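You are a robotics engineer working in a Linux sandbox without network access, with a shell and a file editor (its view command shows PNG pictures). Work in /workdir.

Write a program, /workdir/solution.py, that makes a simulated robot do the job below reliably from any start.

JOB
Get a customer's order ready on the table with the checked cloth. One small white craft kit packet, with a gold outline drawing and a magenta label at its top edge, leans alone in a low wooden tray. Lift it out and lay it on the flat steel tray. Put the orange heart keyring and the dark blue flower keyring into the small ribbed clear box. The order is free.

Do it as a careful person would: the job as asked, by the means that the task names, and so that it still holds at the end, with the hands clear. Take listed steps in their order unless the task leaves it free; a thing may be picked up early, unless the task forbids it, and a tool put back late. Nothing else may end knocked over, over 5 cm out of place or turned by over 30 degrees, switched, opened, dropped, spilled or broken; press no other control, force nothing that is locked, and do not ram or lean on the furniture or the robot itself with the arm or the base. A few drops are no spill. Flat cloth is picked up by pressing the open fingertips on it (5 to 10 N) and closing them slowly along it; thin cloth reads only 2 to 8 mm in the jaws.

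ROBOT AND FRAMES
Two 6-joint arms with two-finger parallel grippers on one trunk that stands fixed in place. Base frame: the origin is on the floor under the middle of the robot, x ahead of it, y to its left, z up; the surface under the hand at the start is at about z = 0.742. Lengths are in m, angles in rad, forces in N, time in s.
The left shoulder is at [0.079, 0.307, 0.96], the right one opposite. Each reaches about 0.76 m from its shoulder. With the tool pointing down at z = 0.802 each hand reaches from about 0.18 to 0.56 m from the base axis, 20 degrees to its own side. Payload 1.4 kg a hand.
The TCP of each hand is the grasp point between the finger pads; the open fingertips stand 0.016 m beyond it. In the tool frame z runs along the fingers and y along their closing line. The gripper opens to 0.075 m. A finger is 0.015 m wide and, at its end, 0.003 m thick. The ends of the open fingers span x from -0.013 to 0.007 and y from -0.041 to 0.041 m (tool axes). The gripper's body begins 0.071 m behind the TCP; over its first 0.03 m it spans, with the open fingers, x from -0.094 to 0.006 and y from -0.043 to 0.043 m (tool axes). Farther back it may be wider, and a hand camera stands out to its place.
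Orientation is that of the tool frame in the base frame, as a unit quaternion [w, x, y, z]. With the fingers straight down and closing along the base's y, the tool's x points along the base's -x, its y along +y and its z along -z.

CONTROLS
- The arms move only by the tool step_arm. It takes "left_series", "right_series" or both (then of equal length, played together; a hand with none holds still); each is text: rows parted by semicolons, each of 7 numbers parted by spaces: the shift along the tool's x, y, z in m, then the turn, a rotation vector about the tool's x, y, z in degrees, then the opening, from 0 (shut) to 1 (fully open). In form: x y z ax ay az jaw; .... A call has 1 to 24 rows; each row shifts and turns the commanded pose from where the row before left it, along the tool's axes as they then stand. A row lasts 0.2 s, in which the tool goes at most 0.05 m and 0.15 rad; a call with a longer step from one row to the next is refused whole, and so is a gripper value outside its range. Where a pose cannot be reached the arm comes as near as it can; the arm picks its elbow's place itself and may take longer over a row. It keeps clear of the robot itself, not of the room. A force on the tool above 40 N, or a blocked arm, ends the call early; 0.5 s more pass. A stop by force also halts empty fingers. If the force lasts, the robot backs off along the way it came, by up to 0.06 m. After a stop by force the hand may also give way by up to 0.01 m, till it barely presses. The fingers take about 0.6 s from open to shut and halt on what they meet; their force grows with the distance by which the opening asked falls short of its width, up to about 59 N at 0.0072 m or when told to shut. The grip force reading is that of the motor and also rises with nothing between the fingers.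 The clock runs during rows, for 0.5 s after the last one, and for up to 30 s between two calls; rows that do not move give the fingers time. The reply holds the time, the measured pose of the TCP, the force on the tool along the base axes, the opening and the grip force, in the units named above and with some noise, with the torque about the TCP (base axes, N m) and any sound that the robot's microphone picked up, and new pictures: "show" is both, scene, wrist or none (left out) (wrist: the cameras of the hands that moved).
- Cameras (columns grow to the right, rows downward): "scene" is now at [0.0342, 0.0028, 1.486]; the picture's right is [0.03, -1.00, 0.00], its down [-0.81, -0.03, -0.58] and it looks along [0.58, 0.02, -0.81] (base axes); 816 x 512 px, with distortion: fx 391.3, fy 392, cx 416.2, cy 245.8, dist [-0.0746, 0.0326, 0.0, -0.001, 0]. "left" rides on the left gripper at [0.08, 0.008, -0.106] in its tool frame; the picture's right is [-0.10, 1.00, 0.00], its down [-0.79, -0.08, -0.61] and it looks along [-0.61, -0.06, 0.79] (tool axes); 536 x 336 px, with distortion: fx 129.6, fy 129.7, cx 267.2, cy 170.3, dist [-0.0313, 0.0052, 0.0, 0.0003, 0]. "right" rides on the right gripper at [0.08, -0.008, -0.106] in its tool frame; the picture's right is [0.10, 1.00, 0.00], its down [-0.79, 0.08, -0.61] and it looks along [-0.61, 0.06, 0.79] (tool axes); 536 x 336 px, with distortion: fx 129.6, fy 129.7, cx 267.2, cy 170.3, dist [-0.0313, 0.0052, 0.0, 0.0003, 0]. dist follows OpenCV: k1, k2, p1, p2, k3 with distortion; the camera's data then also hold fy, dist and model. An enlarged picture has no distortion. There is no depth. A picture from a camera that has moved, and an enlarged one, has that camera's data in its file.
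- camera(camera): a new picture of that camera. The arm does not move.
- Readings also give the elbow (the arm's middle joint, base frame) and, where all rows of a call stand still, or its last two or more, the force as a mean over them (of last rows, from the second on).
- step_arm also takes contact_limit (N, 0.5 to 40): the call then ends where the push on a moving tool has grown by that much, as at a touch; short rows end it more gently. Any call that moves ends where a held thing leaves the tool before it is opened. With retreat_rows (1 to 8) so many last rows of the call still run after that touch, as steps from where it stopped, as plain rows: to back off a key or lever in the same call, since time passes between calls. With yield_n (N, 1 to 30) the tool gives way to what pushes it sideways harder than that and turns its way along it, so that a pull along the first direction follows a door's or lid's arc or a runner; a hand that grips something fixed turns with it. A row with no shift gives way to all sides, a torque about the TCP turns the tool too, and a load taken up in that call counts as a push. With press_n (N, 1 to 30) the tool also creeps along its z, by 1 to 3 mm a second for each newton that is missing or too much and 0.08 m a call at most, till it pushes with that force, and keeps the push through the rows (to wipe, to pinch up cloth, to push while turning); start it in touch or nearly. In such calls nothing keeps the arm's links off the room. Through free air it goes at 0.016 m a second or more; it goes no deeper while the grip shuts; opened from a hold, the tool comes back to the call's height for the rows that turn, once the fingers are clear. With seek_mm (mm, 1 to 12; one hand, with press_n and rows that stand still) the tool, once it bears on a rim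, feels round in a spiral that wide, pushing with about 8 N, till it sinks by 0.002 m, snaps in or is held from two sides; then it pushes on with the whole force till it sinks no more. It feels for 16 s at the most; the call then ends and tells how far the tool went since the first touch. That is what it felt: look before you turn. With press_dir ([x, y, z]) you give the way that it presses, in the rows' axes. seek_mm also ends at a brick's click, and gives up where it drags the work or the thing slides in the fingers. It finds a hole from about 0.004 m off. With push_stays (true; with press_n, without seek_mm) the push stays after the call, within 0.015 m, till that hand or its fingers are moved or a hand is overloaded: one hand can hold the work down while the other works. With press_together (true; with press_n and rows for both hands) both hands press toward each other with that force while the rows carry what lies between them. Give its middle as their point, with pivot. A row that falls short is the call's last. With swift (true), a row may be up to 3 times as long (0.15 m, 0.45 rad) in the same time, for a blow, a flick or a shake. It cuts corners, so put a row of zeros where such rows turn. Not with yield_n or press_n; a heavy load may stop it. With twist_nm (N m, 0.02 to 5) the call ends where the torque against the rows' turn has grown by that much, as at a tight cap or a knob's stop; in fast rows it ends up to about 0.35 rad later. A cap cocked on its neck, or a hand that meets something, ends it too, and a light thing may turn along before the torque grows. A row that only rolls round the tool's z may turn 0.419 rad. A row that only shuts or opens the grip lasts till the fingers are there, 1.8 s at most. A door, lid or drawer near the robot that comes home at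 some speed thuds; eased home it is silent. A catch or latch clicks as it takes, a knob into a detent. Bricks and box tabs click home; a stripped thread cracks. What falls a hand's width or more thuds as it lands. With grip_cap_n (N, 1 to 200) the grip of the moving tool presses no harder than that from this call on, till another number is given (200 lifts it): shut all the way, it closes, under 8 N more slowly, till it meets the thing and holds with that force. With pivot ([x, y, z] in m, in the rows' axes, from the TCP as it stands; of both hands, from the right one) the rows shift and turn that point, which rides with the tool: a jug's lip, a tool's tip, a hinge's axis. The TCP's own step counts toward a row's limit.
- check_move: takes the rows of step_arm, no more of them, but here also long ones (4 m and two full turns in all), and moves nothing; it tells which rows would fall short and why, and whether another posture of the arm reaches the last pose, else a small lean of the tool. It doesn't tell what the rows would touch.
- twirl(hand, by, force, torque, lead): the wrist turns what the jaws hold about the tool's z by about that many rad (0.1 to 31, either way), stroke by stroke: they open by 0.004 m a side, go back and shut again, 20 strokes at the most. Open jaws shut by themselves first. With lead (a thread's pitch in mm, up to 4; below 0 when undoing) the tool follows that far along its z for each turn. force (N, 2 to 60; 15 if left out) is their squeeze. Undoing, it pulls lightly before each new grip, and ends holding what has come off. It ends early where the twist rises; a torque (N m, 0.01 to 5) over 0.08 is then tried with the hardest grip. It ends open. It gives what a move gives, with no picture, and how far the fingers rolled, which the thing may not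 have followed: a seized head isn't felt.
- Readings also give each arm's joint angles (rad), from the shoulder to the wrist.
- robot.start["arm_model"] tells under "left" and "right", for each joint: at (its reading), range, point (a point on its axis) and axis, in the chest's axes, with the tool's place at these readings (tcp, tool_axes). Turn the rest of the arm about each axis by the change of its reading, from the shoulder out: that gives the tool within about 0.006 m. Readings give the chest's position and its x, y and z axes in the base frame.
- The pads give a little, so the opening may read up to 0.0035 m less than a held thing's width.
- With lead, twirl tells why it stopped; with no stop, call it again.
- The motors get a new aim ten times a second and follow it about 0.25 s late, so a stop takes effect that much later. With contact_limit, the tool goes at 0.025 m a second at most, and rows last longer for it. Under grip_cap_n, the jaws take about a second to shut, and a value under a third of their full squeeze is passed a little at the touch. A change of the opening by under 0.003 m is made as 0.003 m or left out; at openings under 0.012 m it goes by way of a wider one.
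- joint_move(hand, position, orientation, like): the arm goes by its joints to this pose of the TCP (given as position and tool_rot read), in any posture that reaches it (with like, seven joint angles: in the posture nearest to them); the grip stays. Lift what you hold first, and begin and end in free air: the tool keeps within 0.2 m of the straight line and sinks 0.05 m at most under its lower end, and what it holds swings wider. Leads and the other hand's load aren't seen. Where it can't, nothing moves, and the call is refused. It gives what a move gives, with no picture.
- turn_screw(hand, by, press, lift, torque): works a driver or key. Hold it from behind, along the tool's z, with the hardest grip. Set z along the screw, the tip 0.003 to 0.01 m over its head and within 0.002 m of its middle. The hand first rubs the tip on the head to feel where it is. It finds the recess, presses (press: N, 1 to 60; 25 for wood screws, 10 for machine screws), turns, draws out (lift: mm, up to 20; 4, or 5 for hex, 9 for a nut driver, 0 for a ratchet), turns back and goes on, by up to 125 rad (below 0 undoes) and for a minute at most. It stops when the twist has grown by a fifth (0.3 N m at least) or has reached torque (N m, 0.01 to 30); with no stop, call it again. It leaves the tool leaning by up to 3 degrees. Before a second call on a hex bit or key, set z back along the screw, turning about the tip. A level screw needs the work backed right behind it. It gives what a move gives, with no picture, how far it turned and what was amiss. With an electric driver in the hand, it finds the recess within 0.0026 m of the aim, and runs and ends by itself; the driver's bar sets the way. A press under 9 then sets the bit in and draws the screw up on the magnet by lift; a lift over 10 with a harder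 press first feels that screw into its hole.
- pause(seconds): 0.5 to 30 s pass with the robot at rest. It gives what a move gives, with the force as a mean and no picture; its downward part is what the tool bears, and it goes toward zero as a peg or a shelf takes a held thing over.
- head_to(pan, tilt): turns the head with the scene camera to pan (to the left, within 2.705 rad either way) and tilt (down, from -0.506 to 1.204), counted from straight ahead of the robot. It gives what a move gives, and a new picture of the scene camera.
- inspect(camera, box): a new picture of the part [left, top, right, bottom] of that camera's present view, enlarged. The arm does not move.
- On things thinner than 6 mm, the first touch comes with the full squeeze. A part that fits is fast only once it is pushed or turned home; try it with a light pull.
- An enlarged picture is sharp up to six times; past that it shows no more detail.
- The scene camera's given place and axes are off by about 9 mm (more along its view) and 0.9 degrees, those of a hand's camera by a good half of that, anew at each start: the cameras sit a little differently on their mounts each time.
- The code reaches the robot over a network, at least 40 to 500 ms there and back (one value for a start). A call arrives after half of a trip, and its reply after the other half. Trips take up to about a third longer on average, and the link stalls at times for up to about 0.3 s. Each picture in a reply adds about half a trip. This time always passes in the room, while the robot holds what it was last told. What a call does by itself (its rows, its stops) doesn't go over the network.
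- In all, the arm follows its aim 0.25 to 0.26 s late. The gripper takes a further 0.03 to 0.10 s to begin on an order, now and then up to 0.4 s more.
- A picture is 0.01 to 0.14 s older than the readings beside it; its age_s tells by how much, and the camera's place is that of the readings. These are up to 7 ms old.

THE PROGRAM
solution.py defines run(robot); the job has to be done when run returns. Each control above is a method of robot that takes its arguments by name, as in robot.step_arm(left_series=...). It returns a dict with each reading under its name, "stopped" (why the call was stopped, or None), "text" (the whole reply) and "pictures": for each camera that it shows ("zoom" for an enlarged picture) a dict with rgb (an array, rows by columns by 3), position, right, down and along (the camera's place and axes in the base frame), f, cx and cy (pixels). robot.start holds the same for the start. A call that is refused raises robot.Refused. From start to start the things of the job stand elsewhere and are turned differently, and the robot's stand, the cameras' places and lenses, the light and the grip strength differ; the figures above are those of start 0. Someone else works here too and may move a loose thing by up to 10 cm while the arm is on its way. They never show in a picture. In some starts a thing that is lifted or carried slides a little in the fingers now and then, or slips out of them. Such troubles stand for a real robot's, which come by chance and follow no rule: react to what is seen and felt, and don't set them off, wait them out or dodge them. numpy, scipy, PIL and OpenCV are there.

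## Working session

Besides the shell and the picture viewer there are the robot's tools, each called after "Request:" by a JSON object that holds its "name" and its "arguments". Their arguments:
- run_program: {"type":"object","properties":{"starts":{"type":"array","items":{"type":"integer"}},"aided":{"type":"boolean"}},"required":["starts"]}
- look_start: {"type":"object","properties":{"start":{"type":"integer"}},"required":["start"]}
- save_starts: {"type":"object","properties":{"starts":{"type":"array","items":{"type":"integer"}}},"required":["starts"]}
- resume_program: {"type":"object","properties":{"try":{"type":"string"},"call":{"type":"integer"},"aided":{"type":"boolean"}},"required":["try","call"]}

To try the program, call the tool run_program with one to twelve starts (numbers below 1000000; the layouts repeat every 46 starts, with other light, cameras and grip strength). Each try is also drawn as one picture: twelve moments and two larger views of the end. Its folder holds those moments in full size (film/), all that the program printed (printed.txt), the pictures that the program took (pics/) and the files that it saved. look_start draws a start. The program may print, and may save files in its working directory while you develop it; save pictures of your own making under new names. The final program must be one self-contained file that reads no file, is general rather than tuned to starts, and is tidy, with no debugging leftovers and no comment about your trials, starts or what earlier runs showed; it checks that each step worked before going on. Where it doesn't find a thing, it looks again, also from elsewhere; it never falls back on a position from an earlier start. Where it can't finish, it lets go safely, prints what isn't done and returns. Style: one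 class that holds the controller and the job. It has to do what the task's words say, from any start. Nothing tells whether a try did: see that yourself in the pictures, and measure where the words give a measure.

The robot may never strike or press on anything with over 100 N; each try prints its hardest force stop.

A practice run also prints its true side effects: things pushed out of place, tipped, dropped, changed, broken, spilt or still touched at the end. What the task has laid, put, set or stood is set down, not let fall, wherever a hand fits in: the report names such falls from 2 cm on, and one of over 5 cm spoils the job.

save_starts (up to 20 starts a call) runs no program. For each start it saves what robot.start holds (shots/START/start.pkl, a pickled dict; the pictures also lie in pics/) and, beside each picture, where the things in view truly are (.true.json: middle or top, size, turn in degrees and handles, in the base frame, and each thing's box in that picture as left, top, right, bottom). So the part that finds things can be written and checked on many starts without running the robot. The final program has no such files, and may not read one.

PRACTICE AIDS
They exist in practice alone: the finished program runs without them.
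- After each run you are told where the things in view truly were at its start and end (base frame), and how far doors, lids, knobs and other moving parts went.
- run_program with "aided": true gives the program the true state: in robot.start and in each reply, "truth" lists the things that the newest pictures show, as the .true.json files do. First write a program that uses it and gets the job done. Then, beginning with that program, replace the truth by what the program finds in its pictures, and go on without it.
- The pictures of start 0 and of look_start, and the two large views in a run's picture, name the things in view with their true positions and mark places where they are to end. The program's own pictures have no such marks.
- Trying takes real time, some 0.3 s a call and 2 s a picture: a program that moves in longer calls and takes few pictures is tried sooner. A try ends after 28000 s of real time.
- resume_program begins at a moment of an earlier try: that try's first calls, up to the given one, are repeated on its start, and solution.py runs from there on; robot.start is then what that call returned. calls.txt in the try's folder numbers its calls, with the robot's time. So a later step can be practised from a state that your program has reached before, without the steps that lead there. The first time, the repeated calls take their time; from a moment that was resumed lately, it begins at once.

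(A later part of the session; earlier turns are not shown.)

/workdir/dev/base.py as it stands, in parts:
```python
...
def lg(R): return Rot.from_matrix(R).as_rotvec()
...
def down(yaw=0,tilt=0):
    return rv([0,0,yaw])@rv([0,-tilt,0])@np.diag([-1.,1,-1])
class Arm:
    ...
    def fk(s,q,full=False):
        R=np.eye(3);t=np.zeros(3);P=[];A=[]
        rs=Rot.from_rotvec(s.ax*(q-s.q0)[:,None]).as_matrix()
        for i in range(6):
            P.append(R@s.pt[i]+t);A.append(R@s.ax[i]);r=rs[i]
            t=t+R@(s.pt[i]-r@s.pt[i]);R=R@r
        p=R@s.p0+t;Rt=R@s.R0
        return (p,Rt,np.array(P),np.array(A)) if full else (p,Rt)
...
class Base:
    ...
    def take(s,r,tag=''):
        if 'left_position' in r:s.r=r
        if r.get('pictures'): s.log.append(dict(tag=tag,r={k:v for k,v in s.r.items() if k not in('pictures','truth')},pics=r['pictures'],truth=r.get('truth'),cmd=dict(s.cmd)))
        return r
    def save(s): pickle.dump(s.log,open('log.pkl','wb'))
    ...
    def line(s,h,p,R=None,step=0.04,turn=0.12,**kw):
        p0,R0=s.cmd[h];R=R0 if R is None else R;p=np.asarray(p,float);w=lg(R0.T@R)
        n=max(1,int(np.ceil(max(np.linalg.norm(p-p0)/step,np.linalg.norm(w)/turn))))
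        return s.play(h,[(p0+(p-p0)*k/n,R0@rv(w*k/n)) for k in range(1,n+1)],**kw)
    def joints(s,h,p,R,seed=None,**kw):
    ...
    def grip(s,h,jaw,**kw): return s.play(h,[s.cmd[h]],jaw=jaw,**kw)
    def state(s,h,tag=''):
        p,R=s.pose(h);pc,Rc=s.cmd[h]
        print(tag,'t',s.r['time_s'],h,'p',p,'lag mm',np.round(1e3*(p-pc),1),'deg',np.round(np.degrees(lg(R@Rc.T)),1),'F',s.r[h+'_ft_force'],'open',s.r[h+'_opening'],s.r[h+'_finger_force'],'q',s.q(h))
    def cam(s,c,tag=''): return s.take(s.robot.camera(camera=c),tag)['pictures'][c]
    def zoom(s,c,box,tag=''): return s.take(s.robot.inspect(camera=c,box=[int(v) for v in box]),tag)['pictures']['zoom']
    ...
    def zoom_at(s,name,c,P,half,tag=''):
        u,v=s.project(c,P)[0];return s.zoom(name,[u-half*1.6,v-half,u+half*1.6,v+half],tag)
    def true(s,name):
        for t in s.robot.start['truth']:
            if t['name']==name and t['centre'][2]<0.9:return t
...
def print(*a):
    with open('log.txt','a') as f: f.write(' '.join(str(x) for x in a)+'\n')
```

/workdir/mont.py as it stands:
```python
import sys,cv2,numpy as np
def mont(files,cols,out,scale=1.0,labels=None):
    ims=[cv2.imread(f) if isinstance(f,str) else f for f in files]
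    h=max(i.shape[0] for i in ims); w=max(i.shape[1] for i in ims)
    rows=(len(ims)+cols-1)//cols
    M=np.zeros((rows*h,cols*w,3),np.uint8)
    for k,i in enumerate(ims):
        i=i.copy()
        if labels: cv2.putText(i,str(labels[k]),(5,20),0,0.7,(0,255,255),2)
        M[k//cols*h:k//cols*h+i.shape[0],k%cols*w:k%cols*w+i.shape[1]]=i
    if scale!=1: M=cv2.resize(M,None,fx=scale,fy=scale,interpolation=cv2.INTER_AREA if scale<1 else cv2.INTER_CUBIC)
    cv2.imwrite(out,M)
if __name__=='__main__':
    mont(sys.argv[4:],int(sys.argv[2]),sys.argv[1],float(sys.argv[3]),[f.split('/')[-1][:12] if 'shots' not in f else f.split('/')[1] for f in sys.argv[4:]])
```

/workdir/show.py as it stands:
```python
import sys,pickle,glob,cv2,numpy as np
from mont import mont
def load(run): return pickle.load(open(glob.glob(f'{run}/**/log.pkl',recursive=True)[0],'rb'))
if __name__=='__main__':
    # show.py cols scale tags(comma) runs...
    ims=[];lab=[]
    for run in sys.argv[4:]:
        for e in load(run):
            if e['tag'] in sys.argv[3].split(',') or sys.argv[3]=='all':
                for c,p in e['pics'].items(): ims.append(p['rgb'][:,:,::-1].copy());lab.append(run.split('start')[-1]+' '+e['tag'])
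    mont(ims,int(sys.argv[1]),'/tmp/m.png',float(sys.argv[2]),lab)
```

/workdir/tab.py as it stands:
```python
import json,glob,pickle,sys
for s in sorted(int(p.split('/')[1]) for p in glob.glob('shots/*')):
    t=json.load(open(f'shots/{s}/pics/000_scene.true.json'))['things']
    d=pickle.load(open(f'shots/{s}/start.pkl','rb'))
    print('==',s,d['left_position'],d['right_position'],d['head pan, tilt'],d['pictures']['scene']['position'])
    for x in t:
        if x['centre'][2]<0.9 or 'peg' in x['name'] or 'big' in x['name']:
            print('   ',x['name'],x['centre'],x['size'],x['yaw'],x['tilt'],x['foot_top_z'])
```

```bash
cd /workdir; cat > ak.py <<'E'
import numpy as np
from scipy.spatial.transform import Rotation as Rot
np.set_printoptions(precision=0,suppress=True,linewidth=220)
r=np.radians
RNG=np.array([[-148,173],[-88,118],[2,175],[-88,88],[2,178],[-118,118.]])
def rv(v):return Rot.from_rotvec(v).as_matrix()
def aik(p,R,side=-1):
    w=p-.1664*R[:,2]-[.06,.3*side,.96];q1=np.arctan2(w[1],w[0]);Q=rv([0,0,-q1])@R;z=Q[:,2]
    s=np.arcsin(z[1]);P=np.arctan2(-z[2],z[0])
    M=(rv([0,P,0])@rv([0,0,s])).T@Q;q6=np.arctan2(M[2,1],M[1,1])
    a=np.hypot(w[0],w[1])-.02-.074*np.cos(P);h=w[2]+.074*np.sin(P);d=np.hypot(a,h);l1,l2=.264,np.hypot(.245,.06)
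    c=(d*d-l1*l1-l2*l2)/2/l1/l2
    if abs(c)>1:return None,-(d-l1-l2)*1e3-100
    e=np.arccos(c);q2=np.arctan2(a,h)-np.arctan2(l2*np.sin(e),l1+l2*np.cos(e));q3=e+np.arctan2(.06,.245)
    q=np.degrees([q1,q2,q3,P-q2-q3+np.pi/2,np.pi/2-s,q6]);m=np.minimum(q-RNG[:,0],RNG[:,1]-q);m[2]=min(m[2],np.degrees(e)-8)
    return q,m.min()
def pk(head,t):
    L=np.array([np.cos(head)*np.cos(t),np.sin(head)*np.cos(t),-np.sin(t)]);W=np.array([-np.sin(head),np.cos(head),0]);return L,W,np.cross(L,W)
def tool(L,W,b,flip=1):
    z=np.cos(b)*L+np.sin(b)*W;x=flip*(-np.sin(b)*L+np.cos(b)*W)
    return np.c_[x,np.cross(z,x),z]
if __name__=='__main__':
  from kin import Arm
  A=Arm('right');q=r([30,20,100,10,70,40.]);print(aik(*A.fk(q)))
  print('grasp')
  for flip in(1,-1):
   for t in(40,46):
    for b in(0,-10,-20,-30,-45):
      for u in(0,-.05):
        o=[]
        for dx in(-.05,0,.05):
            for dy in(0,.1):
                L,W,n=pk(r(90),r(t));p=np.array([.52+u+dx,.097+dy,.922]);q,m=aik(p,tool(L,W,r(b),flip));o.append(m)
                if dx==0 and dy==0:q0=q
        print(flip,t,b,u,np.array(o),q0)
E
python3 ak.py
```

```text
(array([ 34.,  16., 111.,   3.,  73.,  43.]), np.float64(64.10185798892282))
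grasp
1 40 0 0 [  48.   19.   26. -125. -121. -166.] [30. 58. 48. 43. 49. 42.]
1 40 0 -0.05 [  50.   43.   48.   19.   26. -125.] [33. 44. 73. 30. 50. 46.]
1 40 -10 0 [  57.   39.   47.    8.   20. -134.] [32. 48. 69. 23. 57. 50.]
1 40 -10 -0.05 [60. 55. 57. 39. 47.  8.] [35. 38. 86. 14. 59. 52.]
1 40 -20 0 [  61.   50.   60.   31.   41. -108.] [35. 42. 82.  8. 66. 55.]
1 40 -20 -0.05 [58. 52. 61. 50. 60. 31.] [38. 33. 96.  1. 69. 57.]
1 40 -30 0 [57. 53. 60. 42. 53. 17.] [37. 39. 91. -5. 77. 58.]
1 40 -30 -0.05 [55. 50. 57. 53. 60. 42.] [ 41.  31. 103. -10.  80.  61.]
1 40 -45 0 [55. 51. 57. 50. 58. 32.] [ 42.  38.  99. -20.  94.  61.]
1 40 -45 -0.05 [52. 48. 55. 51. 57. 50.] [ 46.  31. 110. -24.  98.  63.]
1 46 0 0 [  43. -103.   13. -142. -135. -182.] [31. 63. 34. 56. 54. 40.]
1 46 0 -0.05 [  55.   33.   43. -103.   13. -142.] [34. 47. 65. 40. 55. 44.]
1 46 -10 0 [  58.   28.   39. -112.   -1. -150.] [33. 50. 61. 33. 62. 47.]
1 46 -10 -0.05 [  64.   47.   58.   28.   39. -112.] [37. 39. 80. 23. 64. 50.]
1 46 -20 0 [  64.   42.   54.   18.   33. -123.] [36. 43. 76. 17. 71. 52.]
1 46 -20 -0.05 [60. 55. 64. 42. 54. 18.] [39. 34. 91. 10. 73. 54.]
1 46 -30 0 [  60.   51.   63.   34.   47. -101.] [38. 39. 86.  4. 81. 55.]
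1 46 -30 -0.05 [57. 52. 60. 51. 63. 34.] [42. 32. 99. -2. 84. 58.]
1 46 -45 0 [58. 54. 60. 44. 60. 25.] [ 43.  38.  95. -12.  97.  58.]
1 46 -45 -0.05 [55. 51. 58. 54. 60. 44.] [ 47.  31. 106. -16. 101.  60.]
-1 40 0 0 [ -16.   -7.  -20. -125. -121. -166.] [  30.   58.   48.   43.   49. -138.]
-1 40 0 -0.05 [ -13.   -4.  -16.   -7.  -20. -125.] [  33.   44.   73.   30.   50. -134.]
-1 40 -10 0 [ -10.   -2.  -12.   -5.  -15. -134.] [  32.   48.   69.   23.   57. -130.]
-1 40 -10 -0.05 [ -6.   1. -10.  -2. -12.  -5.] [  35.   38.   86.   14.   59. -128.]
-1 40 -20 0 [  -5.    1.   -7.   -1.  -10. -108.] [  35.   42.   82.    8.   66. -125.]
-1 40 -20 -0.05 [-2.  4. -5.  1. -7. -1.] [  38.   33.   96.    1.   69. -123.]
-1 40 -30 0 [-1.  3. -4.  1. -6. -1.] [  37.   39.   91.   -5.   77. -122.]
-1 40 -30 -0.05 [ 1.  6. -1.  3. -4.  1.] [  41.   31.  103.  -10.   80. -119.]
-1 40 -45 0 [ 1.  5. -1.  3. -2.  1.] [  42.   38.   99.  -20.   94. -119.]
-1 40 -45 -0.05 [ 4.  8.  1.  5. -1.  3.] [  46.   31.  110.  -24.   98. -117.]
-1 46 0 0 [ -18. -103.  -22. -142. -135. -182.] [  31.   63.   34.   56.   54. -140.]
-1 46 0 -0.05 [ -15.   -6.  -18. -103.  -22. -142.] [  34.   47.   65.   40.   55. -136.]
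-1 46 -10 0 [ -12.   -5.  -15. -112.  -18. -150.] [  33.   50.   61.   33.   62. -133.]
-1 46 -10 -0.05 [  -9.   -2.  -12.   -5.  -15. -112.] [  37.   39.   80.   23.   64. -130.]
-1 46 -20 0 [  -8.   -2.  -10.   -4.  -13. -123.] [  36.   43.   76.   17.   71. -128.]
-1 46 -20 -0.05 [ -4.   1.  -8.  -2. -10.  -4.] [  39.   34.   91.   10.   73. -126.]
-1 46 -30 0 [  -4.    1.   -7.   -2.   -9. -101.] [  38.   39.   86.    4.   81. -125.]
-1 46 -30 -0.05 [-1.  4. -4.  1. -7. -2.] [  42.   32.   99.   -2.   84. -122.]
-1 46 -45 0 [-2.  2. -4. -0. -6. -2.] [  43.   38.   95.  -12.   97. -122.]
-1 46 -45 -0.05 [ 1.  5. -2.  2. -4. -0.] [  47.   31.  106.  -16.  101. -120.]
```

```bash
cd /workdir; sed -i 's/w=p-.1664\*R\[:,2\]-/w=p-.1664*R[:,2]-.044*R[:,0]-/' ak.py; python3 ak.py | grep -v '^1 40\|^-1 40'; cat > g10.py <<'E'
from ak import *
print('lay: rows head,b,t,w ; stands dx(-,0,+) x dy(0,.1)')
for flip in(1,-1):
 for head in(0,15):
  for b in(-30,-15,0,20,40):
   for t in(10,25,45):
    o=[]
    for dx in(-.05,0,.05):
        for dy in(0,.1):
            L,W,n=pk(r(head),r(t));p=np.array([.5+dx+.125,dy,.75])-.243*L;q,m=aik(p,tool(L,W,r(b),flip));o.append(m)
            if dx==0 and dy==0:q0=q
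    if max(o)>-5:print(flip,head,b,t,np.array(o),q0)
E
python3 g10.py
```

```text
(array([ 30.,  20., 100.,  10.,  70.,  40.]), np.float64(67.98743467427755))
grasp
1 46 0 0 [  18. -137. -130. -177. -175. -218.] None
1 46 0 -0.05 [  46.   -0.   18. -137. -130. -177.] [32. 60. 40. 53. 54. 41.]
1 46 -10 0 [  43. -105.   11. -143. -136. -183.] [30. 64. 33. 48. 60. 44.]
1 46 -10 -0.05 [  61.   32.   43. -105.   11. -143.] [33. 47. 64. 32. 61. 47.]
1 46 -20 0 [  58.   27.   38. -113. -100. -151.] [32. 50. 60. 26. 68. 49.]
1 46 -20 -0.05 [  64.   47.   58.   27.   38. -113.] [35. 39. 79. 17. 70. 51.]
1 46 -30 0 [  63.   42.   54.   18.   32. -123.] [34. 43. 75. 11. 77. 52.]
1 46 -30 -0.05 [61. 55. 63. 42. 54. 18.] [38. 34. 91.  4. 80. 55.]
1 46 -45 0 [60. 55. 62. 40. 53. 15.] [38. 38. 90. -7. 93. 56.]
1 46 -45 -0.05 [58. 53. 60. 55. 62. 40.] [ 42.  30. 103. -12.  96.  58.]
-1 46 0 0 [ -15.   -7.  -19. -108.  -22. -146.] [  34.   48.   62.   41.   55. -137.]
-1 46 0 -0.05 [ -11.   -3.  -15.   -7.  -19. -108.] [  38.   37.   81.   31.   57. -133.]
-1 46 -10 0 [  -9.   -2.  -12.   -5.  -15. -118.] [  37.   41.   77.   24.   64. -130.]
-1 46 -10 -0.05 [ -5.   2.  -9.  -2. -12.  -5.] [  40.   33.   92.   16.   66. -127.]
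-1 46 -20 0 [ -4.   1.  -7.  -1. -10.  -4.] [  40.   38.   87.   10.   73. -125.]
-1 46 -20 -0.05 [-1.  5. -4.  1. -7. -1.] [  44.   30.  100.    4.   76. -122.]
-1 46 -30 0 [-1.  4. -4.  1. -7. -2.] [  43.   37.   94.   -2.   84. -122.]
-1 46 -30 -0.05 [ 2.  7. -1.  4. -4.  1.] [  47.   30.  105.   -7.   88. -119.]
-1 46 -45 0 [ 1.  5. -2.  2. -4. -0.] [  47.   39.   99.  -17.  101. -120.]
-1 46 -45 -0.05 [ 4.  8.  1.  5. -2.  2.] [  52.   34.  109.  -20.  105. -117.]
lay: rows head,b,t,w ; stands dx(-,0,+) x dy(0,.1)
1 0 -15 10 [-36. -62.  -7. -27.   5.  -8.] [ 63.  54. 129. -54. 164. 125.]
1 0 0 10 [ 1. -1. -1.  7.  3. 12.] [ 58.  59. 138. -89. 146. 105.]
1 0 0 25 [ -9. -18.  -1. -10.   4.  -4.] [ 53.  29. 138. -39. 136. 119.]
1 0 0 45 [-11. -20.  -5. -14.  -1. -10.] [ 43.  19. 111.  14. 119. 123.]
1 0 20 10 [-25.  -1. -18.   3. -10.   8.] [  47.   64.  143. -106.  117.   98.]
1 0 20 25 [ 7.  1. 10.  5. 13.  8.] [ 43.  31. 146. -62. 109. 108.]
1 0 20 45 [ 1. -7.  4. -3.  7. -0.] [ 35.  16. 122.  -6.  95. 114.]
1 0 40 10 [-32. -12. -21.  -5. -11.   2.] [  35.   67.  140. -109.   85.   96.]
1 0 40 25 [ 6.  8. 14. 10. 16. 12.] [ 32.  38. 145. -74.  80. 103.]
1 0 40 45 [ 6. -1.  9.  1. 11.  4.] [ 26.  21. 126. -22.  70. 109.]
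1 15 -30 10 [ -7. -36.   5.  -6.   4.   7.] [ 56.  57. 141. -83. 159. 108.]
1 15 -30 25 [-17. -35.  -3. -19.   6.  -8.] [ 52.  27. 137. -26. 150. 121.]
1 15 -30 45 [-11. -24.  -3. -16.   3.  -9.] [ 44.  22. 104.  28. 137. 121.]
1 15 -15 10 [-21.   8. -16.   9.  -9.  11.] [  49.   62.  147. -104.  138.   98.]
1 15 -15 25 [ 5. -6. 11.  2. 16.  7.] [ 45.  25. 147. -49. 132. 107.]
1 15 -15 45 [ 3. -8.  9. -2. 13.  3.] [ 39.  15. 115.  12. 121. 109.]
1 15 0 10 [-36.  -9. -26.  -5. -15.   1.] [  39.   65.  150. -114.  114.   94.]
1 15 0 25 [14.  7. 19. 11. 21. 15.] [ 37.  26. 152. -61. 109.  99.]
1 15 0 45 [12.  3. 16.  7. 19. 10.] [ 32.  13. 121.   3. 102. 102.]
1 15 20 10 [-40. -20. -26. -11. -14.  -3.] [  25.   66.  147. -114.   80.   92.]
1 15 20 25 [13. 15. 21. 18. 26. 20.] [ 24.  30. 150. -67.  79.  94.]
1 15 20 45 [20. 10. 23. 14. 25. 16.] [ 22.  16. 122.  -4.  75.  95.]
1 15 40 10 [-30. -19. -16.  -8.  -5.   1.] [  16.   65.  139. -104.   51.   90.]
1 15 40 25 [14. 18. 24. 20. 29. 22.] [ 16.  38. 141. -64.  50.  90.]
1 15 40 45 [26. 14. 28. 17. 29. 19.] [ 15.  25. 117.  -7.  50.  90.]
-1 0 -30 10 [  -9. -180.    8. -184.    7. -182.] [ 64.  81.  51.  74. 170.  22.]
-1 0 -30 25 [  15. -154.   20. -161.   20. -170.] [ 61.  65.  61.  63. 158.  -4.]
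-1 0 -30 45 [   2. -178. -105. -195. -128. -215.] None
-1 0 -15 10 [ 8.  8. 12.  9. 16. 12.] [ 65.  60. 104. -29. 166. -48.]
-1 0 -15 25 [23. 22. 25. 23. 27. 20.] [ 61.  47.  96.  12. 153. -34.]
-1 0 -15 45 [  37. -116.   38. -133.   31. -154.] [ 53.  47.  67.  50. 135. -37.]
-1 0 0 10 [19. 15. 21. 20. 21. 25.] [ 65.  60. 119. -67. 153. -70.]
-1 0 0 25 [31. 28. 36. 32. 40. 35.] [ 61.  38. 117. -21. 142. -53.]
-1 0 0 45 [52. 40. 55. 29. 57.  4.] [ 51.  33.  90.  26. 123. -49.]
-1 0 20 10 [-5. 17. -3. 18.  2. 21.] [ 61.  61. 133. -91. 130. -79.]
-1 0 20 25 [35. 45. 39. 50. 41. 53.] [ 56.  32. 134. -49. 121. -66.]
-1 0 20 45 [57. 64. 60. 63. 56. 51.] [ 46.  21. 109.   3. 104. -58.]
-1 0 40 10 [-25.  -2. -18.   2. -10.   7.] [  53.   64.  140. -106.  102.  -82.]
-1 0 40 25 [16. 31. 20. 34. 26. 38.] [ 48.  32. 144. -68.  95. -72.]
-1 0 40 45 [44. 63. 53. 60. 52. 58.] [ 39.  16. 122. -15.  81. -63.]
-1 15 -30 10 [ 9.  7. 15. 10. 20. 14.] [ 60.  59. 120. -58. 163. -65.]
-1 15 -30 25 [21. 20. 24. 21. 28. 23.] [ 57.  41. 113.  -8. 154. -50.]
-1 15 -30 45 [  37.   18.   38.    3.   40. -118.] [ 51.  40.  83.  39. 140. -50.]
-1 15 -15 10 [ 7. 18.  5. 23.  8. 29.] [ 59.  60. 131. -83. 148. -77.]
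-1 15 -15 25 [33. 29. 38. 33. 43. 37.] [ 56.  34. 129. -34. 140. -65.]
-1 15 -15 45 [49. 46. 52. 46. 52. 32.] [ 49.  28.  99.  20. 126. -61.]
-1 15 0 10 [-14.  11. -10.  11.  -5.  15.] [ 55.  61. 140. -98. 130. -82.]
-1 15 0 25 [28. 42. 34. 48. 41. 47.] [ 52.  29. 141. -50. 123. -73.]
-1 15 0 45 [54. 59. 50. 57. 46. 53.] [ 44.  20. 111.   8. 110. -68.]
-1 15 20 10 [-34.  -9. -25.  -4. -15.   1.] [  46.   65.  148. -113.  100.  -85.]
-1 15 20 25 [16. 34. 25. 37. 30. 40.] [ 42.  27. 150. -63.  95. -79.]
-1 15 20 45 [45. 54. 43. 50. 40. 47.] [ 36.  13. 120.  -2.  85. -75.]
-1 15 40 10 [-43. -21. -30. -13. -17.  -5.] [  32.   67.  149. -118.   67.  -87.]
-1 15 40 25 [ 9. 20. 18. 25. 26. 32.] [ 30.  29. 152. -70.  64. -83.]
-1 15 40 45 [40. 49. 38. 46. 35. 44.] [ 27.  13. 124.  -8.  59. -80.]
```

```bash
cd /workdir
cat > dev/exp3.py <<'E'
def pk(head,t):
    L=np.array([np.cos(head)*np.cos(t),np.sin(head)*np.cos(t),-np.sin(t)]);W=np.array([-np.sin(head),np.cos(head),0]);return L,W
def tool(head,t,b=0,flip=-1):
    L,W=pk(np.radians(head),np.radians(t));b=np.radians(b)
    z=np.cos(b)*L+np.sin(b)*W;x=flip*(-np.sin(b)*L+np.cos(b)*W)
    return np.c_[x,np.cross(z,x),z]
def run(robot):
    s=Base(robot);h='right';r=np.radians
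    T=np.array(s.true('bun tray')['centre'])*[1,1,0];O=T-[.5,0,0]
    s.joints(h,[.2,-.52,.98],down(-1.0))
    c=s.take(robot.head_to(pan=-0.1,tilt=0.95),'head')['pictures']['scene']
    s.zoom_at('scene',c,T+[.05,-.2,.742],75,'cloth')
    s.zoom_at('scene',c,T+[0,.2,.83],60,'packet')
    s.joints(h,O+[.42,-.15,.93],down(0,0))
    s.joints(h,O+[.42,-.02,.83],down(.5,.2))
    s.cam(h,'tips');s.zoom(h,[217,135,317,198],'tipz');s.grip(h,0);s.zoom(h,[217,135,317,198],'tipz');s.grip(h,1)
    s.line(h,O+[.42,-.06,.9])
    def go(p,R):
        s.joints(h,O+p,R);s.cam(h,'cal');s.state(h)
    for p,yaw,tilt,roll in[([.42,-.2,.87],0,0,0),([.42,-.2,.87],70,0,0),([.42,-.2,.87],-70,0,0),([.38,-.32,.9],-40,10,0),([.5,-.32,.86],0,30,0),([.5,-.3,.88],0,30,60),([.5,-.3,.88],0,30,-60),
        ([.52,-.15,.87],25,35,0),([.52,-.15,.87],25,35,80),([.52,-.15,.87],25,35,-80),([.4,-.12,.86],30,-10,0),([.42,-.2,.87],0,0,0),([.45,-.2,.9],-20,40,0),([.45,-.2,.9],50,40,0)]:
        go(p,down(r(yaw),r(tilt))@rv([0,0,r(roll)]))
    go([.45,-.2,.92],down(r(20),r(30))@rv([0,0,r(-45)]))
    for p,hd,t in[([.45,-.2,.92],20,45),([.48,-.2,.9],20,20),([.48,-.12,.92],60,25),([.48,-.06,.95],85,25),([.48,.02,.98],85,25),([.48,-.05,.95],45,25),([.44,-.05,.9],0,30),([.40,0,.85],0,20),([.40,0,.84],0,35)]:
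        go(p,tool(hd,t))
    s.joints(h,[.42,0,.87],tool(0,25))
    for y in(0,.05,.14):
        for t in(10,20,35):
            for hd in(0,15):
                p0,R0=s.cmd[h];rows=[];P=[(np.array([.42,y,.78]),tool(hd,t))]+[(np.array([x,y,.775]),tool(hd,t)) for x in np.arange(.39,.23,-.015)]
                for pn,Rn in P:
                    rows.append(' '.join('%.5f'%v for v in np.r_[R0.T@(pn-p0),np.degrees(lg(R0.T@Rn)),1]));p0,R0=pn,Rn
                print('CHK',y,t,hd,robot.check_move(right_series=';'.join(rows))['text'])
    s.save()
E
cat dev/base.py dev/vis.py dev/exp3.py > solution.py; python3 - <<'E'
import sys;sys.path.insert(0,'/workdir')
exec(open('/workdir/dev/base.py').read().split('class Base')[0]);exec(open('/workdir/dev/exp3.py').read())
from ak import aik
print(aik(np.array([.45,-.2,.92]),down(.35,.52)@rv([0,0,-.8])),aik(np.array([.45,-.2,.92]),tool(20,45)))
E
python3 tab.py | grep -A8 '^== [0-9] ' | grep 'bun\|=='| cut -c1-60
```

```text
(array([ 19.,  10., 111.,  29.,  89., -47.]), np.float64(59.04999956327913)) (array([ 21.,  -1., 136.,  -1.,  91., -89.]), np.float64(28.65579938093613))
== 0 [0.2925, 0.413, 0.9813] [0.3187, -0.2291, 1.0203] [0.03
    bun tray [0.5, 0.0, 0.751] [0.3, 0.2, 0.018] 180.0 0 [0.
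== 1 [0.2935, 0.4157, 0.9822] [0.275, -0.1884, 1.028] [0.124
    bun tray [0.5, 0.0, 0.751] [0.3, 0.2, 0.018] 180.0 0 [0.
== 2 [0.2794, 0.4418, 0.9819] [0.2754, -0.1885, 1.0196] [0.2
    bun tray [0.55, 0.05, 0.751] [0.3, 0.2, 0.018] 180.0 0 [
== 3 [0.2806, 0.4362, 1.0016] [0.2903, -0.164, 0.9839] [0.23
    bun tray [0.55, 0.05, 0.751] [0.3, 0.2, 0.018] 180.0 0 [
== 4 [0.2872, 0.4224, 0.9823] [0.293, -0.159, 0.9831] [0.209
    bun tray [0.55, 0.0, 0.751] [0.3, 0.2, 0.018] 180.0 0 [0
== 5 [0.2799, 0.4367, 0.9835] [0.2885, -0.1661, 0.9834] [0.0
    bun tray [0.5, 0.05, 0.751] [0.3, 0.2, 0.018] 180.0 0 [0
== 6 [0.2859, 0.4293, 1.0234] [0.3338, -0.2057, 0.9831] [-0.
    bun tray [0.5, 0.0, 0.751] [0.3, 0.2, 0.018] 180.0 0 [0.
== 7 [0.2602, 0.4679, 0.9813] [0.3076, -0.1263, 0.9837] [-0.
    bun tray [0.55, 0.1, 0.751] [0.3, 0.2, 0.018] 180.0 0 [0
== 8 [0.2811, 0.4331, 1.0042] [0.3368, -0.2051, 0.9833] [-0.
    bun tray [0.5, 0.05, 0.751] [0.3, 0.2, 0.018] 180.0 0 [0
== 9 [0.2723, 0.4484, 0.9621] [0.3089, -0.1339, 0.9869] [0.2
    bun tray [0.55, 0.05, 0.751] [0.3, 0.2, 0.018] 180.0 0 [
== 10 [0.2879, 0.4256, 0.9808] [0.3322, -0.2104, 0.9836] [0.
```

```bash
cd /workdir; python3 - <<'E'
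import json,collections
g=collections.defaultdict(list)
for s in range(36):
    t=json.load(open(f'shots/{s}/pics/000_scene.true.json'))['things']
    for x in t:
        if x['name']=='bun tray':g[tuple(x['centre'][:2])].append(s)
for k in sorted(g):print(k,g[k])
E
```

```text
(0.45, 0.0) [13, 17]
(0.45, 0.05) [27]
(0.5, 0.0) [0, 1, 6, 23, 30, 32]
(0.5, 0.05) [5, 8, 18, 19, 22, 24, 25, 28, 29, 33, 35]
(0.5, 0.1) [15, 20, 26, 34]
(0.55, 0.0) [4, 10, 12, 14]
(0.55, 0.05) [2, 3, 9, 16, 21, 31]
(0.55, 0.1) [7, 11]
```

Request:
{"name": "run_program", "arguments": {"starts": [0,3,7], "aided": true}}

```text
start 0: the program ran to its end; ended at 75 s after 79 calls; force stops 0; side effects: none; picture: runs/006_start0/film.png
truly, at the start (base frame, m): bird small batik kit middle [0.529, 0.217, 0.827], turned 180.0 degrees; bun tray middle [0.5, 0.0, 0.751], turned 180.0 degrees; heart keyring middle [0.361, -0.199, 0.745], turned -116.0 degrees; ribbed clear box middle [0.405, -0.338, 0.767], turned -125.0 degrees; flower keyring middle [0.538, -0.186, 0.745], turned -65.0 degrees; wooden small kit tray middle [0.51, 0.22, 0.82], turned 180.0 degrees; heart keyring middle [0.688, -0.136, 0.949], turned -141.0 degrees; wooden big kit tray middle [0.685, 0.515, 1.03], turned 180.0 degrees; star keyring middle [0.689, -0.138, 1.169], turned -141.0 degrees; fish large batik kit middle [0.685, 0.477, 1.106], turned 180.0 degrees; butterfly large batik kit middle [0.685, 0.486, 1.104], turned 180.0 degrees; flower large batik kit middle [0.685, 0.469, 1.111], turned 180.0 degrees; turtle large batik kit middle [0.685, 0.46, 1.119], turned 180.0 degrees; star keyring middle [0.735, -0.194, 0.949], turned -141.0 degrees; pegboard stand middle [0.756, -0.205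, 1.06], turned 129.0 degrees
truly, at the end (base frame, m): bird small batik kit middle [0.529, 0.217, 0.827], turned 180.0 degrees; bun tray middle [0.5, 0.0, 0.751], turned 180.0 degrees; heart keyring middle [0.361, -0.199, 0.745], turned -116.0 degrees; ribbed clear box middle [0.405, -0.338, 0.767], turned -125.0 degrees; flower keyring middle [0.538, -0.186, 0.745], turned -65.0 degrees; wooden small kit tray middle [0.51, 0.22, 0.82], turned 180.0 degrees; heart keyring middle [0.688, -0.136, 0.949], turned -141.0 degrees; star keyring middle [0.735, -0.194, 0.949], turned -141.0 degrees; wooden big kit tray middle [0.685, 0.515, 1.03], turned 180.0 degrees; fish large batik kit middle [0.685, 0.477, 1.106], turned 180.0 degrees; butterfly large batik kit middle [0.685, 0.486, 1.104], turned 180.0 degrees; flower large batik kit middle [0.685, 0.469, 1.111], turned 180.0 degrees; turtle large batik kit middle [0.685, 0.46, 1.119], turned 180.0 degrees; star keyring middle [0.689, -0.138, 1.169], turned -141.0 degrees; framed drawing middle [0.75, 0.275, 0.93], turned 118.0 degrees; pegboard stand middle [0.756, -0.205, 1.06], turned 129.0 degrees

start 3: the program ran to its end; ended at 82 s after 79 calls; force stops 0; side effects: none; picture: runs/006_start3/film.png
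truly, at the start (base frame, m): bird small batik kit middle [0.58, 0.267, 0.827], turned 180.0 degrees; bun tray middle [0.55, 0.05, 0.751], turned 180.0 degrees; heart keyring middle [0.506, -0.151, 0.745], turned -55.0 degrees; ribbed clear box middle [0.475, -0.27, 0.767], turned 144.0 degrees; flower keyring middle [0.596, -0.202, 0.745], turned 135.0 degrees; wooden small kit tray middle [0.56, 0.27, 0.82], turned 180.0 degrees
truly, at the end (base frame, m): bird small batik kit middle [0.58, 0.267, 0.827], turned 180.0 degrees; bun tray middle [0.55, 0.05, 0.751], turned 180.0 degrees; heart keyring middle [0.506, -0.151, 0.745], turned -55.0 degrees; ribbed clear box middle [0.475, -0.27, 0.767], turned 144.0 degrees; flower keyring middle [0.596, -0.202, 0.745], turned 135.0 degrees; wooden small kit tray middle [0.56, 0.27, 0.82], turned 180.0 degrees; heart keyring middle [0.738, -0.086, 0.949], turned -141.0 degrees; star keyring middle [0.785, -0.144, 0.949], turned -141.0 degrees; star keyring middle [0.739, -0.088, 1.169], turned -141.0 degrees

start 7: the program ran to its end; ended at 84 s after 79 calls; force stops 0; side effects: none; picture: runs/006_start7/film.png
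truly, at the start (base frame, m): bird small batik kit middle [0.58, 0.317, 0.827], turned 180.0 degrees; bun tray middle [0.55, 0.1, 0.751], turned 180.0 degrees; heart keyring middle [0.446, -0.076, 0.745], turned 86.0 degrees; ribbed clear box middle [0.453, -0.227, 0.767], turned 99.0 degrees; flower keyring middle [0.592, -0.038, 0.745], turned -99.0 degrees; wooden small kit tray middle [0.56, 0.32, 0.82], turned 180.0 degrees; heart keyring middle [0.738, -0.036, 0.949], turned -141.0 degrees
truly, at the end (base frame, m): bird small batik kit middle [0.58, 0.317, 0.827], turned 180.0 degrees; bun tray middle [0.55, 0.1, 0.751], turned 180.0 degrees; heart keyring middle [0.446, -0.076, 0.745], turned 86.0 degrees; ribbed clear box middle [0.453, -0.227, 0.767], turned 99.0 degrees; flower keyring middle [0.592, -0.038, 0.745], turned -99.0 degrees; heart keyring middle [0.738, -0.036, 0.949], turned -141.0 degrees; wooden small kit tray middle [0.56, 0.32, 0.82], turned 180.0 degrees; star keyring middle [0.785, -0.094, 0.949], turned -141.0 degrees; flower keyring middle [0.828, -0.15, 0.949], turned -141.0 degrees; pegboard stand middle [0.806, -0.105, 1.06], turned 129.0 degrees; star keyring middle [0.739, -0.038, 1.169], turned -141.0 degrees
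```

```bash
cd /workdir; grep -v '^CHK' runs/006_start0/log.txt | grep -v '^ *$' | cut -c1-200 | head -30; grep -A0 '^CHK' runs/006_start0/log.txt | cut -c1-420 | head -18; python3 show.py 6 0.55 cal runs/006_start0
```

```text
 t 14.8 right p [ 0.4181 -0.1977  0.8646] lag mm [-1.9  2.3 -5.4] deg [-0.2  0.6  0.3] F [6.2, 1.6, 0.1] open 0.075 0.0 q [0.25  0.625 1.464 1.059 1.573 0.244]
 t 17.6 right p [ 0.4211 -0.2016  0.8675] lag mm [ 1.1 -1.6 -2.5] deg [-0.3  0.5 -0.4] F [5.2, 1.2, -0.4] open 0.075 0.2 q [ 0.356  0.572  1.539  1.04   1.574 -0.859]
 t 22.3 right p [ 0.4193 -0.1984  0.8669] lag mm [-0.7  1.6 -3.1] deg [-0.1  0.6  0.4] F [2.0, 0.3, -0.2] open 0.075 0.1 q [0.161 0.492 1.665 0.995 1.571 1.374]
 t 24.2 right p [ 0.3801 -0.3192  0.8966] lag mm [ 0.1  0.8 -3.4] deg [ 0.3  0.5 -0. ] F [6.8, 0.9, 0.8] open 0.075 0.1 q [-0.089  0.241  1.873  0.894  1.665  0.602]
 t 26.2 right p [ 0.4954 -0.3221  0.8613] lag mm [-4.6 -2.1  1.3] deg [-0.2  0.2 -0.5] F [0.4, -0.8, 1.5] open 0.075 0.1 q [-0.054  0.419  1.84   0.363  1.552 -0.042]
 t 28.7 right p [ 0.5018 -0.2993  0.8763] lag mm [ 1.8  0.7 -3.7] deg [-0.3  0.1  0.1] F [1.4, -0.6, -1.8] open 0.075 0.1 q [-0.096  0.374  1.888  0.361  1.525  0.96 ]
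 t 32.9 right p [ 0.4988 -0.3004  0.8767] lag mm [-1.2 -0.4 -3.3] deg [ 0.2  0.4 -0.3] F [3.4, 1.4, -0.2] open 0.075 0.0 q [ 0.099  0.367  1.895  0.365  1.62  -0.953]
 t 35.0 right p [ 0.5186 -0.1545  0.8712] lag mm [-1.4 -4.5  1.2] deg [-0.3 -0.1 -0.3] F [3.4, 0.5, 1.5] open 0.075 0.1 q [ 0.291  0.503  1.705  0.326  1.494 -0.119]
 t 38.1 right p [ 0.5196 -0.1489  0.8642] lag mm [-0.4  1.1 -5.8] deg [-0.6  0.7  0.2] F [4.2, 0.8, -0.7] open 0.075 0.2 q [0.187 0.497 1.827 0.234 1.433 1.182]
 t 43.1 right p [ 0.5205 -0.1501  0.8657] lag mm [ 0.5 -0.1 -4.3] deg [ 0.   0.7 -0.3] F [3.2, 0.0, -1.2] open 0.075 0.2 q [ 0.396  0.45   1.899  0.194  1.548 -1.422]
 t 46.4 right p [ 0.4006 -0.1214  0.8634] lag mm [ 0.6 -1.4  3.4] deg [ 0.3 -0.4 -0.1] F [-9.0, -5.0, -0.6] open 0.075 0.1 q [ 0.489  0.853  1.121  1.335  1.576 -0.033]
 t 48.3 right p [ 0.4191 -0.1993  0.867 ] lag mm [-0.9  0.7 -3. ] deg [-0.2  0.3  0.7] F [0.1, 0.0, -1.2] open 0.075 0.1 q [0.248 0.625 1.456 1.068 1.573 0.236]
 t 50.6 right p [ 0.4522 -0.1996  0.8984] lag mm [ 2.2  0.4 -1.6] deg [-0.   0.5  0.5] F [4.3, 1.0, -0.7] open 0.075 0.1 q [0.367 0.22  2.    0.367 2.    0.583]
 t 53.4 right p [ 0.4511 -0.198   0.897 ] lag mm [ 1.1  2.  -3. ] deg [-0.1  0.5 -0.1] F [2.7, 1.1, -0.1] open 0.075 0.1 q [ 0.133  0.223  2.     0.37   1.124 -0.609]
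 t 55.1 right p [ 0.4503 -0.1996  0.9141] lag mm [ 0.3  0.4 -5.9] deg [ 0.3  0.7 -0.4] F [4.1, 0.9, -0.9] open 0.075 0.0 q [ 0.323  0.195  1.939  0.494  1.553 -0.799]
 t 57.4 right p [ 0.4509 -0.1996  0.9182] lag mm [ 0.9  0.4 -1.8] deg [ 0.3  0.8 -0.3] F [4.3, 0.5, 0.8] open 0.075 0.0 q [ 0.365  0.     2.37  -0.003  1.58  -1.552]
 t 59.0 right p [ 0.4817 -0.1986  0.9019] lag mm [1.7 1.4 1.9] deg [ 0.2 -0.2  0.1] F [2.3, 1.5, 2.9] open 0.075 0.1 q [ 0.33   0.302  2.644 -1.03   1.552 -1.576]
 t 61.3 right p [ 0.4782 -0.1195  0.912 ] lag mm [-1.8  0.5 -8. ] deg [-0.2  0.8 -0.2] F [-3.2, 2.3, -2.1] open 0.075 0.1 q [ 0.232  0.253  2.405 -0.48   0.853 -1.988]
IK short 0.08164924576446472 [ 0.2567  0.3509  1.9879  0.1765  0.5486 -2.0395]
 t 63.0 right p [ 0.4733 -0.0676  0.9363] lag mm [ 0.7 -1.4  0.9] deg [-0.4 -0.3 -0.5] F [-4.8, -0.6, -0.4] open 0.075 0.1 q [ 0.255  0.344  1.991  0.175  0.557 -2.039]
IK short 0.031027282377491208 [ 0.4469  0.3813  1.8587  0.0724  0.676  -2.0395]
 t 64.5 right p [0.4778 0.0171 0.9734] lag mm [-1.  -0.2 -0.6] deg [-0.1  0.3  0.1] F [-0.1, -1.9, 1.2] open 0.075 0.1 q [ 0.447  0.38   1.859  0.082  0.674 -2.04 ]
 t 66.6 right p [ 0.4809 -0.0499  0.9459] lag mm [ 0.9  0.1 -4.1] deg [-0.3  0.4  0.1] F [6.0, 1.7, -2.4] open 0.075 0.0 q [ 0.552  0.222  2.314 -0.508  1.358 -1.672]
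 t 68.9 right p [ 0.4404 -0.051   0.9013] lag mm [ 0.4 -1.   1.3] deg [ 0.4 -0.4  0.2] F [-2.5, -4.9, 1.0] open 0.075 0.0 q [ 0.892  0.433  2.1   -0.232  2.309 -1.021]
 t 70.2 right p [ 0.3993 -0.0002  0.8479] lag mm [-0.7 -0.2 -2.1] deg [-0.2  0.2  0.4] F [-1.2, -4.8, 3.2] open 0.075 0.1 q [ 1.08   0.705  2.094 -0.571  2.543 -1.005]
 t 71.7 right p [ 0.3974 -0.001   0.8313] lag mm [-2.6 -1.  -8.7] deg [-1.1 -0.1  0.3] F [-1.6, -2.4, -2.2] open 0.075 0.1 q [ 1.042  0.658  1.963 -0.099  2.363 -0.81 ]
CHK 0 10 0 right hand would fall short: row 2, 3, 4, 5, 6, 7, 8, 9, 10, 11, 12 (row 2: the arm would meet the robot's body; short by 0.02 m and 0.0 rad; no clear posture reaches the last pose from here)
CHK 0 10 15 right hand would fall short: row 2, 3, 4, 5, 6, 7, 8, 9, 10, 11, 12 (row 2: the arm would meet the robot's body; short by 0.029 m and 0.0 rad; no clear posture reaches the last pose from here)
CHK 0 20 0 right hand would fall short: row 3, 4, 5, 6, 7, 8, 9, 10, 11, 12 (row 3: the arm would meet the robot's body; short by 0.014 m and 0.0 rad; no clear posture reaches the last pose from here)
CHK 0 20 15 right hand would fall short: row 2, 3, 4, 5, 6, 7, 8, 9, 10, 11, 12 (row 2: the arm would meet the robot's body; short by 0.019 m and 0.0 rad; no clear posture reaches the last pose from here)
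CHK 0 35 0 right hand would fall short: row 7, 8, 9, 10, 11, 12 (row 7: the arm would meet the robot's body; short by 0.019 m and 0.0 rad; no clear posture reaches the last pose from here)
CHK 0 35 15 right hand would fall short: row 6, 7, 8, 9, 10, 11, 12 (row 6: the arm would meet the robot's body; short by 0.01 m and 0.0 rad; no clear posture reaches the last pose from here)
CHK 0.05 10 0 right hand would fall short: row 2, 3, 4, 5, 6, 7, 8, 9, 10, 11, 12 (row 2: the arm would meet the robot's body; short by 0.013 m and 0.0 rad; no clear posture reaches the last pose from here)
CHK 0.05 10 15 right hand would fall short: row 2, 3, 4, 5, 6, 7, 8, 9, 10, 11, 12 (row 2: the arm would meet the robot's body; short by 0.025 m and 0.0 rad; no clear posture reaches the last pose from here)
CHK 0.05 20 0 right hand would fall short: row 3, 4, 5, 6, 7, 8, 9, 10, 11, 12 (row 3: the arm would meet the robot's body; short by 0.005 m and 0.0 rad; no clear posture reaches the last pose from here)
CHK 0.05 20 15 right hand would fall short: row 2, 3, 4, 5, 6, 7, 8, 9, 10, 11, 12 (row 2: the arm would meet the robot's body; short by 0.012 m and 0.0 rad; no clear posture reaches the last pose from here)
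CHK 0.05 35 0 right hand would fall short: row 6, 7, 8, 9, 10, 11, 12 (row 6: the arm would meet the robot's body; short by 0.003 m and 0.0 rad; no clear posture reaches the last pose from here)
CHK 0.05 35 15 right hand would fall short: row 6, 7, 8, 9, 10, 11, 12 (row 6: the arm would meet the robot's body; short by 0.01 m and 0.0 rad; no clear posture reaches the last pose from here)
CHK 0.14 10 0 right hand would fall short: row 2, 3, 4, 5, 6, 7, 8, 9, 10, 11, 12 (row 2: the arm would meet the robot's body; short by 0.005 m and 0.0 rad; no clear posture reaches the last pose from here)
CHK 0.14 10 15 right hand would fall short: row 2, 3, 4, 5, 6, 7, 8, 9, 10, 11, 12 (row 2: the arm would meet the robot's body; short by 0.015 m and 0.0 rad; no clear posture reaches the last pose from here)
CHK 0.14 20 0 right hand would fall short: row 4, 5, 6, 7, 8, 9, 10, 11, 12 (row 4: the arm would meet the robot's body; short by 0.014 m and 0.0 rad; no clear posture reaches the last pose from here)
CHK 0.14 20 15 right hand would fall short: row 3, 4, 5, 6, 7, 8, 9, 10, 11, 12 (row 3: the arm would meet the robot's body; short by 0.018 m and 0.0 rad; no clear posture reaches the last pose from here)
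CHK 0.14 35 0 right hand would fall short: row 7, 8, 9, 10, 11, 12 (row 7: the arm would meet the robot's body; short by 0.017 m and 0.0 rad; no clear posture reaches the last pose from here)
CHK 0.14 35 15 right hand would fall short: row 6, 7, 8, 9, 10, 11, 12 (row 6: the arm would meet the robot's body; short by 0.011 m and 0.0 rad; no clear posture reaches the last pose from here)
```

View /tmp/m.png

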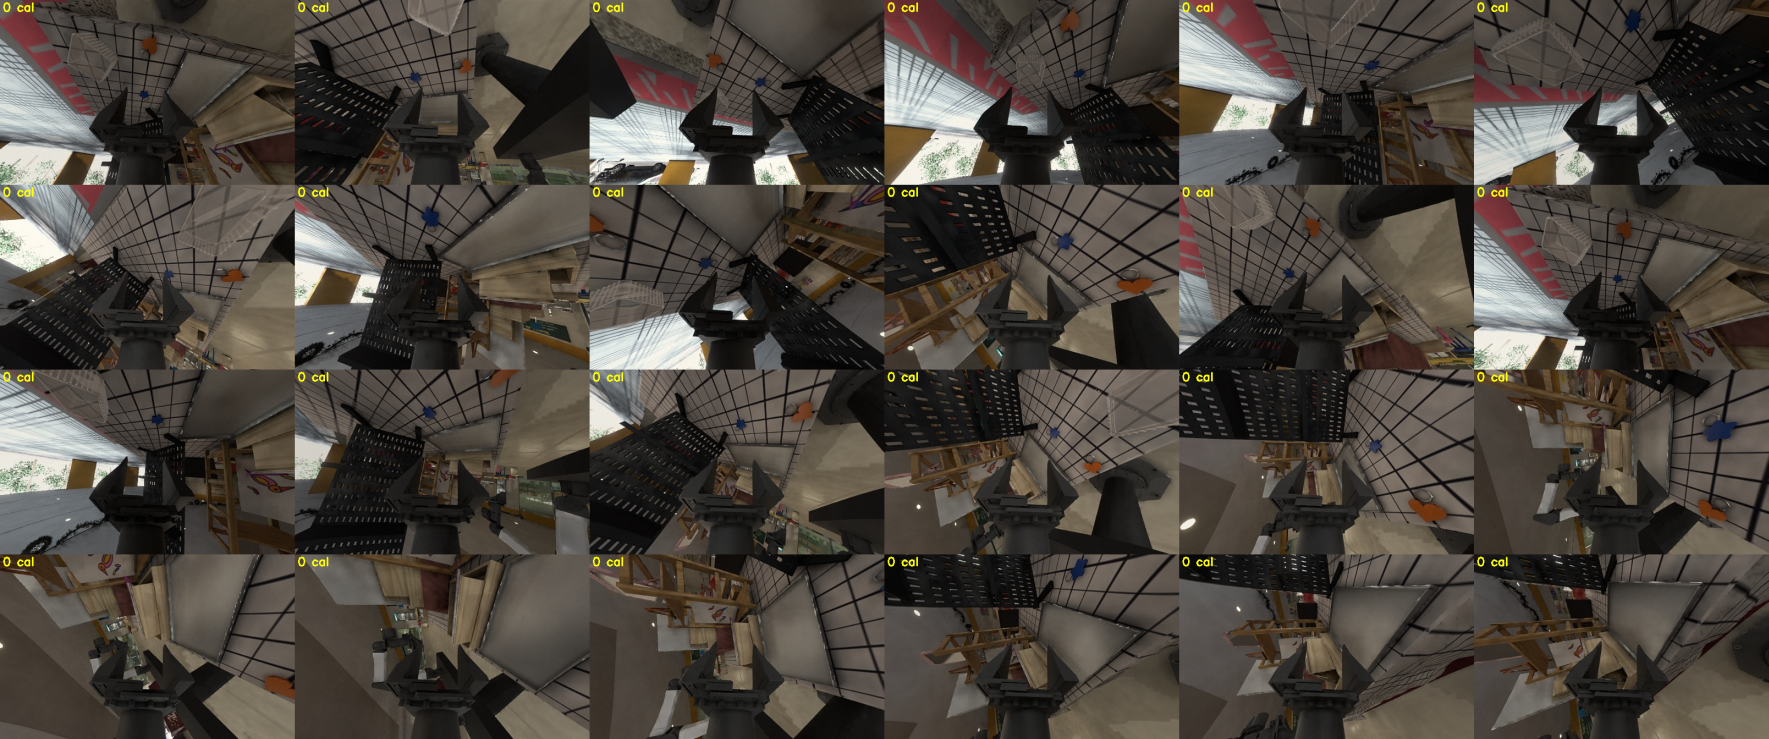

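```bash
cd /workdir
cat > dev/exp4.py <<'E'
def run(robot):
    s=Base(robot);h='left';r=np.radians
    T=np.array(s.true('bun tray')['centre'])*[1,1,0];O=T-[.5,0,0]
    c=s.take(robot.head_to(pan=0.25,tilt=0.95),'head')['pictures']['scene']
    def look(tag):
        s.zoom_at('scene',c,T+[0,.2,.83],70,tag)
        for t in s.log[-1]['truth']:
            if 'small' in t['name']:print(tag,t['name'],t['centre'],t['yaw'],t['tilt'])
    look('before')
    s.jaw[h]=0
    s.joints(h,O+[.5,.28,.93],down(0,r(15)));s.cam(h,'over')
    s.line(h,O+[.51,.275,.83]);s.state(h)
    s.line(h,O+[.51,.275,.77],contact_limit=3);s.state(h);look('touch')
    for k in range(6):
        s.line(h,s.cmd[h][0]+[0,-.01,.001]);s.state(h);look('push')
    s.line(h,s.cmd[h][0]+[0,.01,.08],step=.01);s.state(h);look('free')
    s.take(robot.pause(seconds=10));look('later');s.cam(h,'over')
    s.save()
E
cat dev/base.py dev/vis.py dev/exp4.py > solution.py
```

```text
(no output)
```

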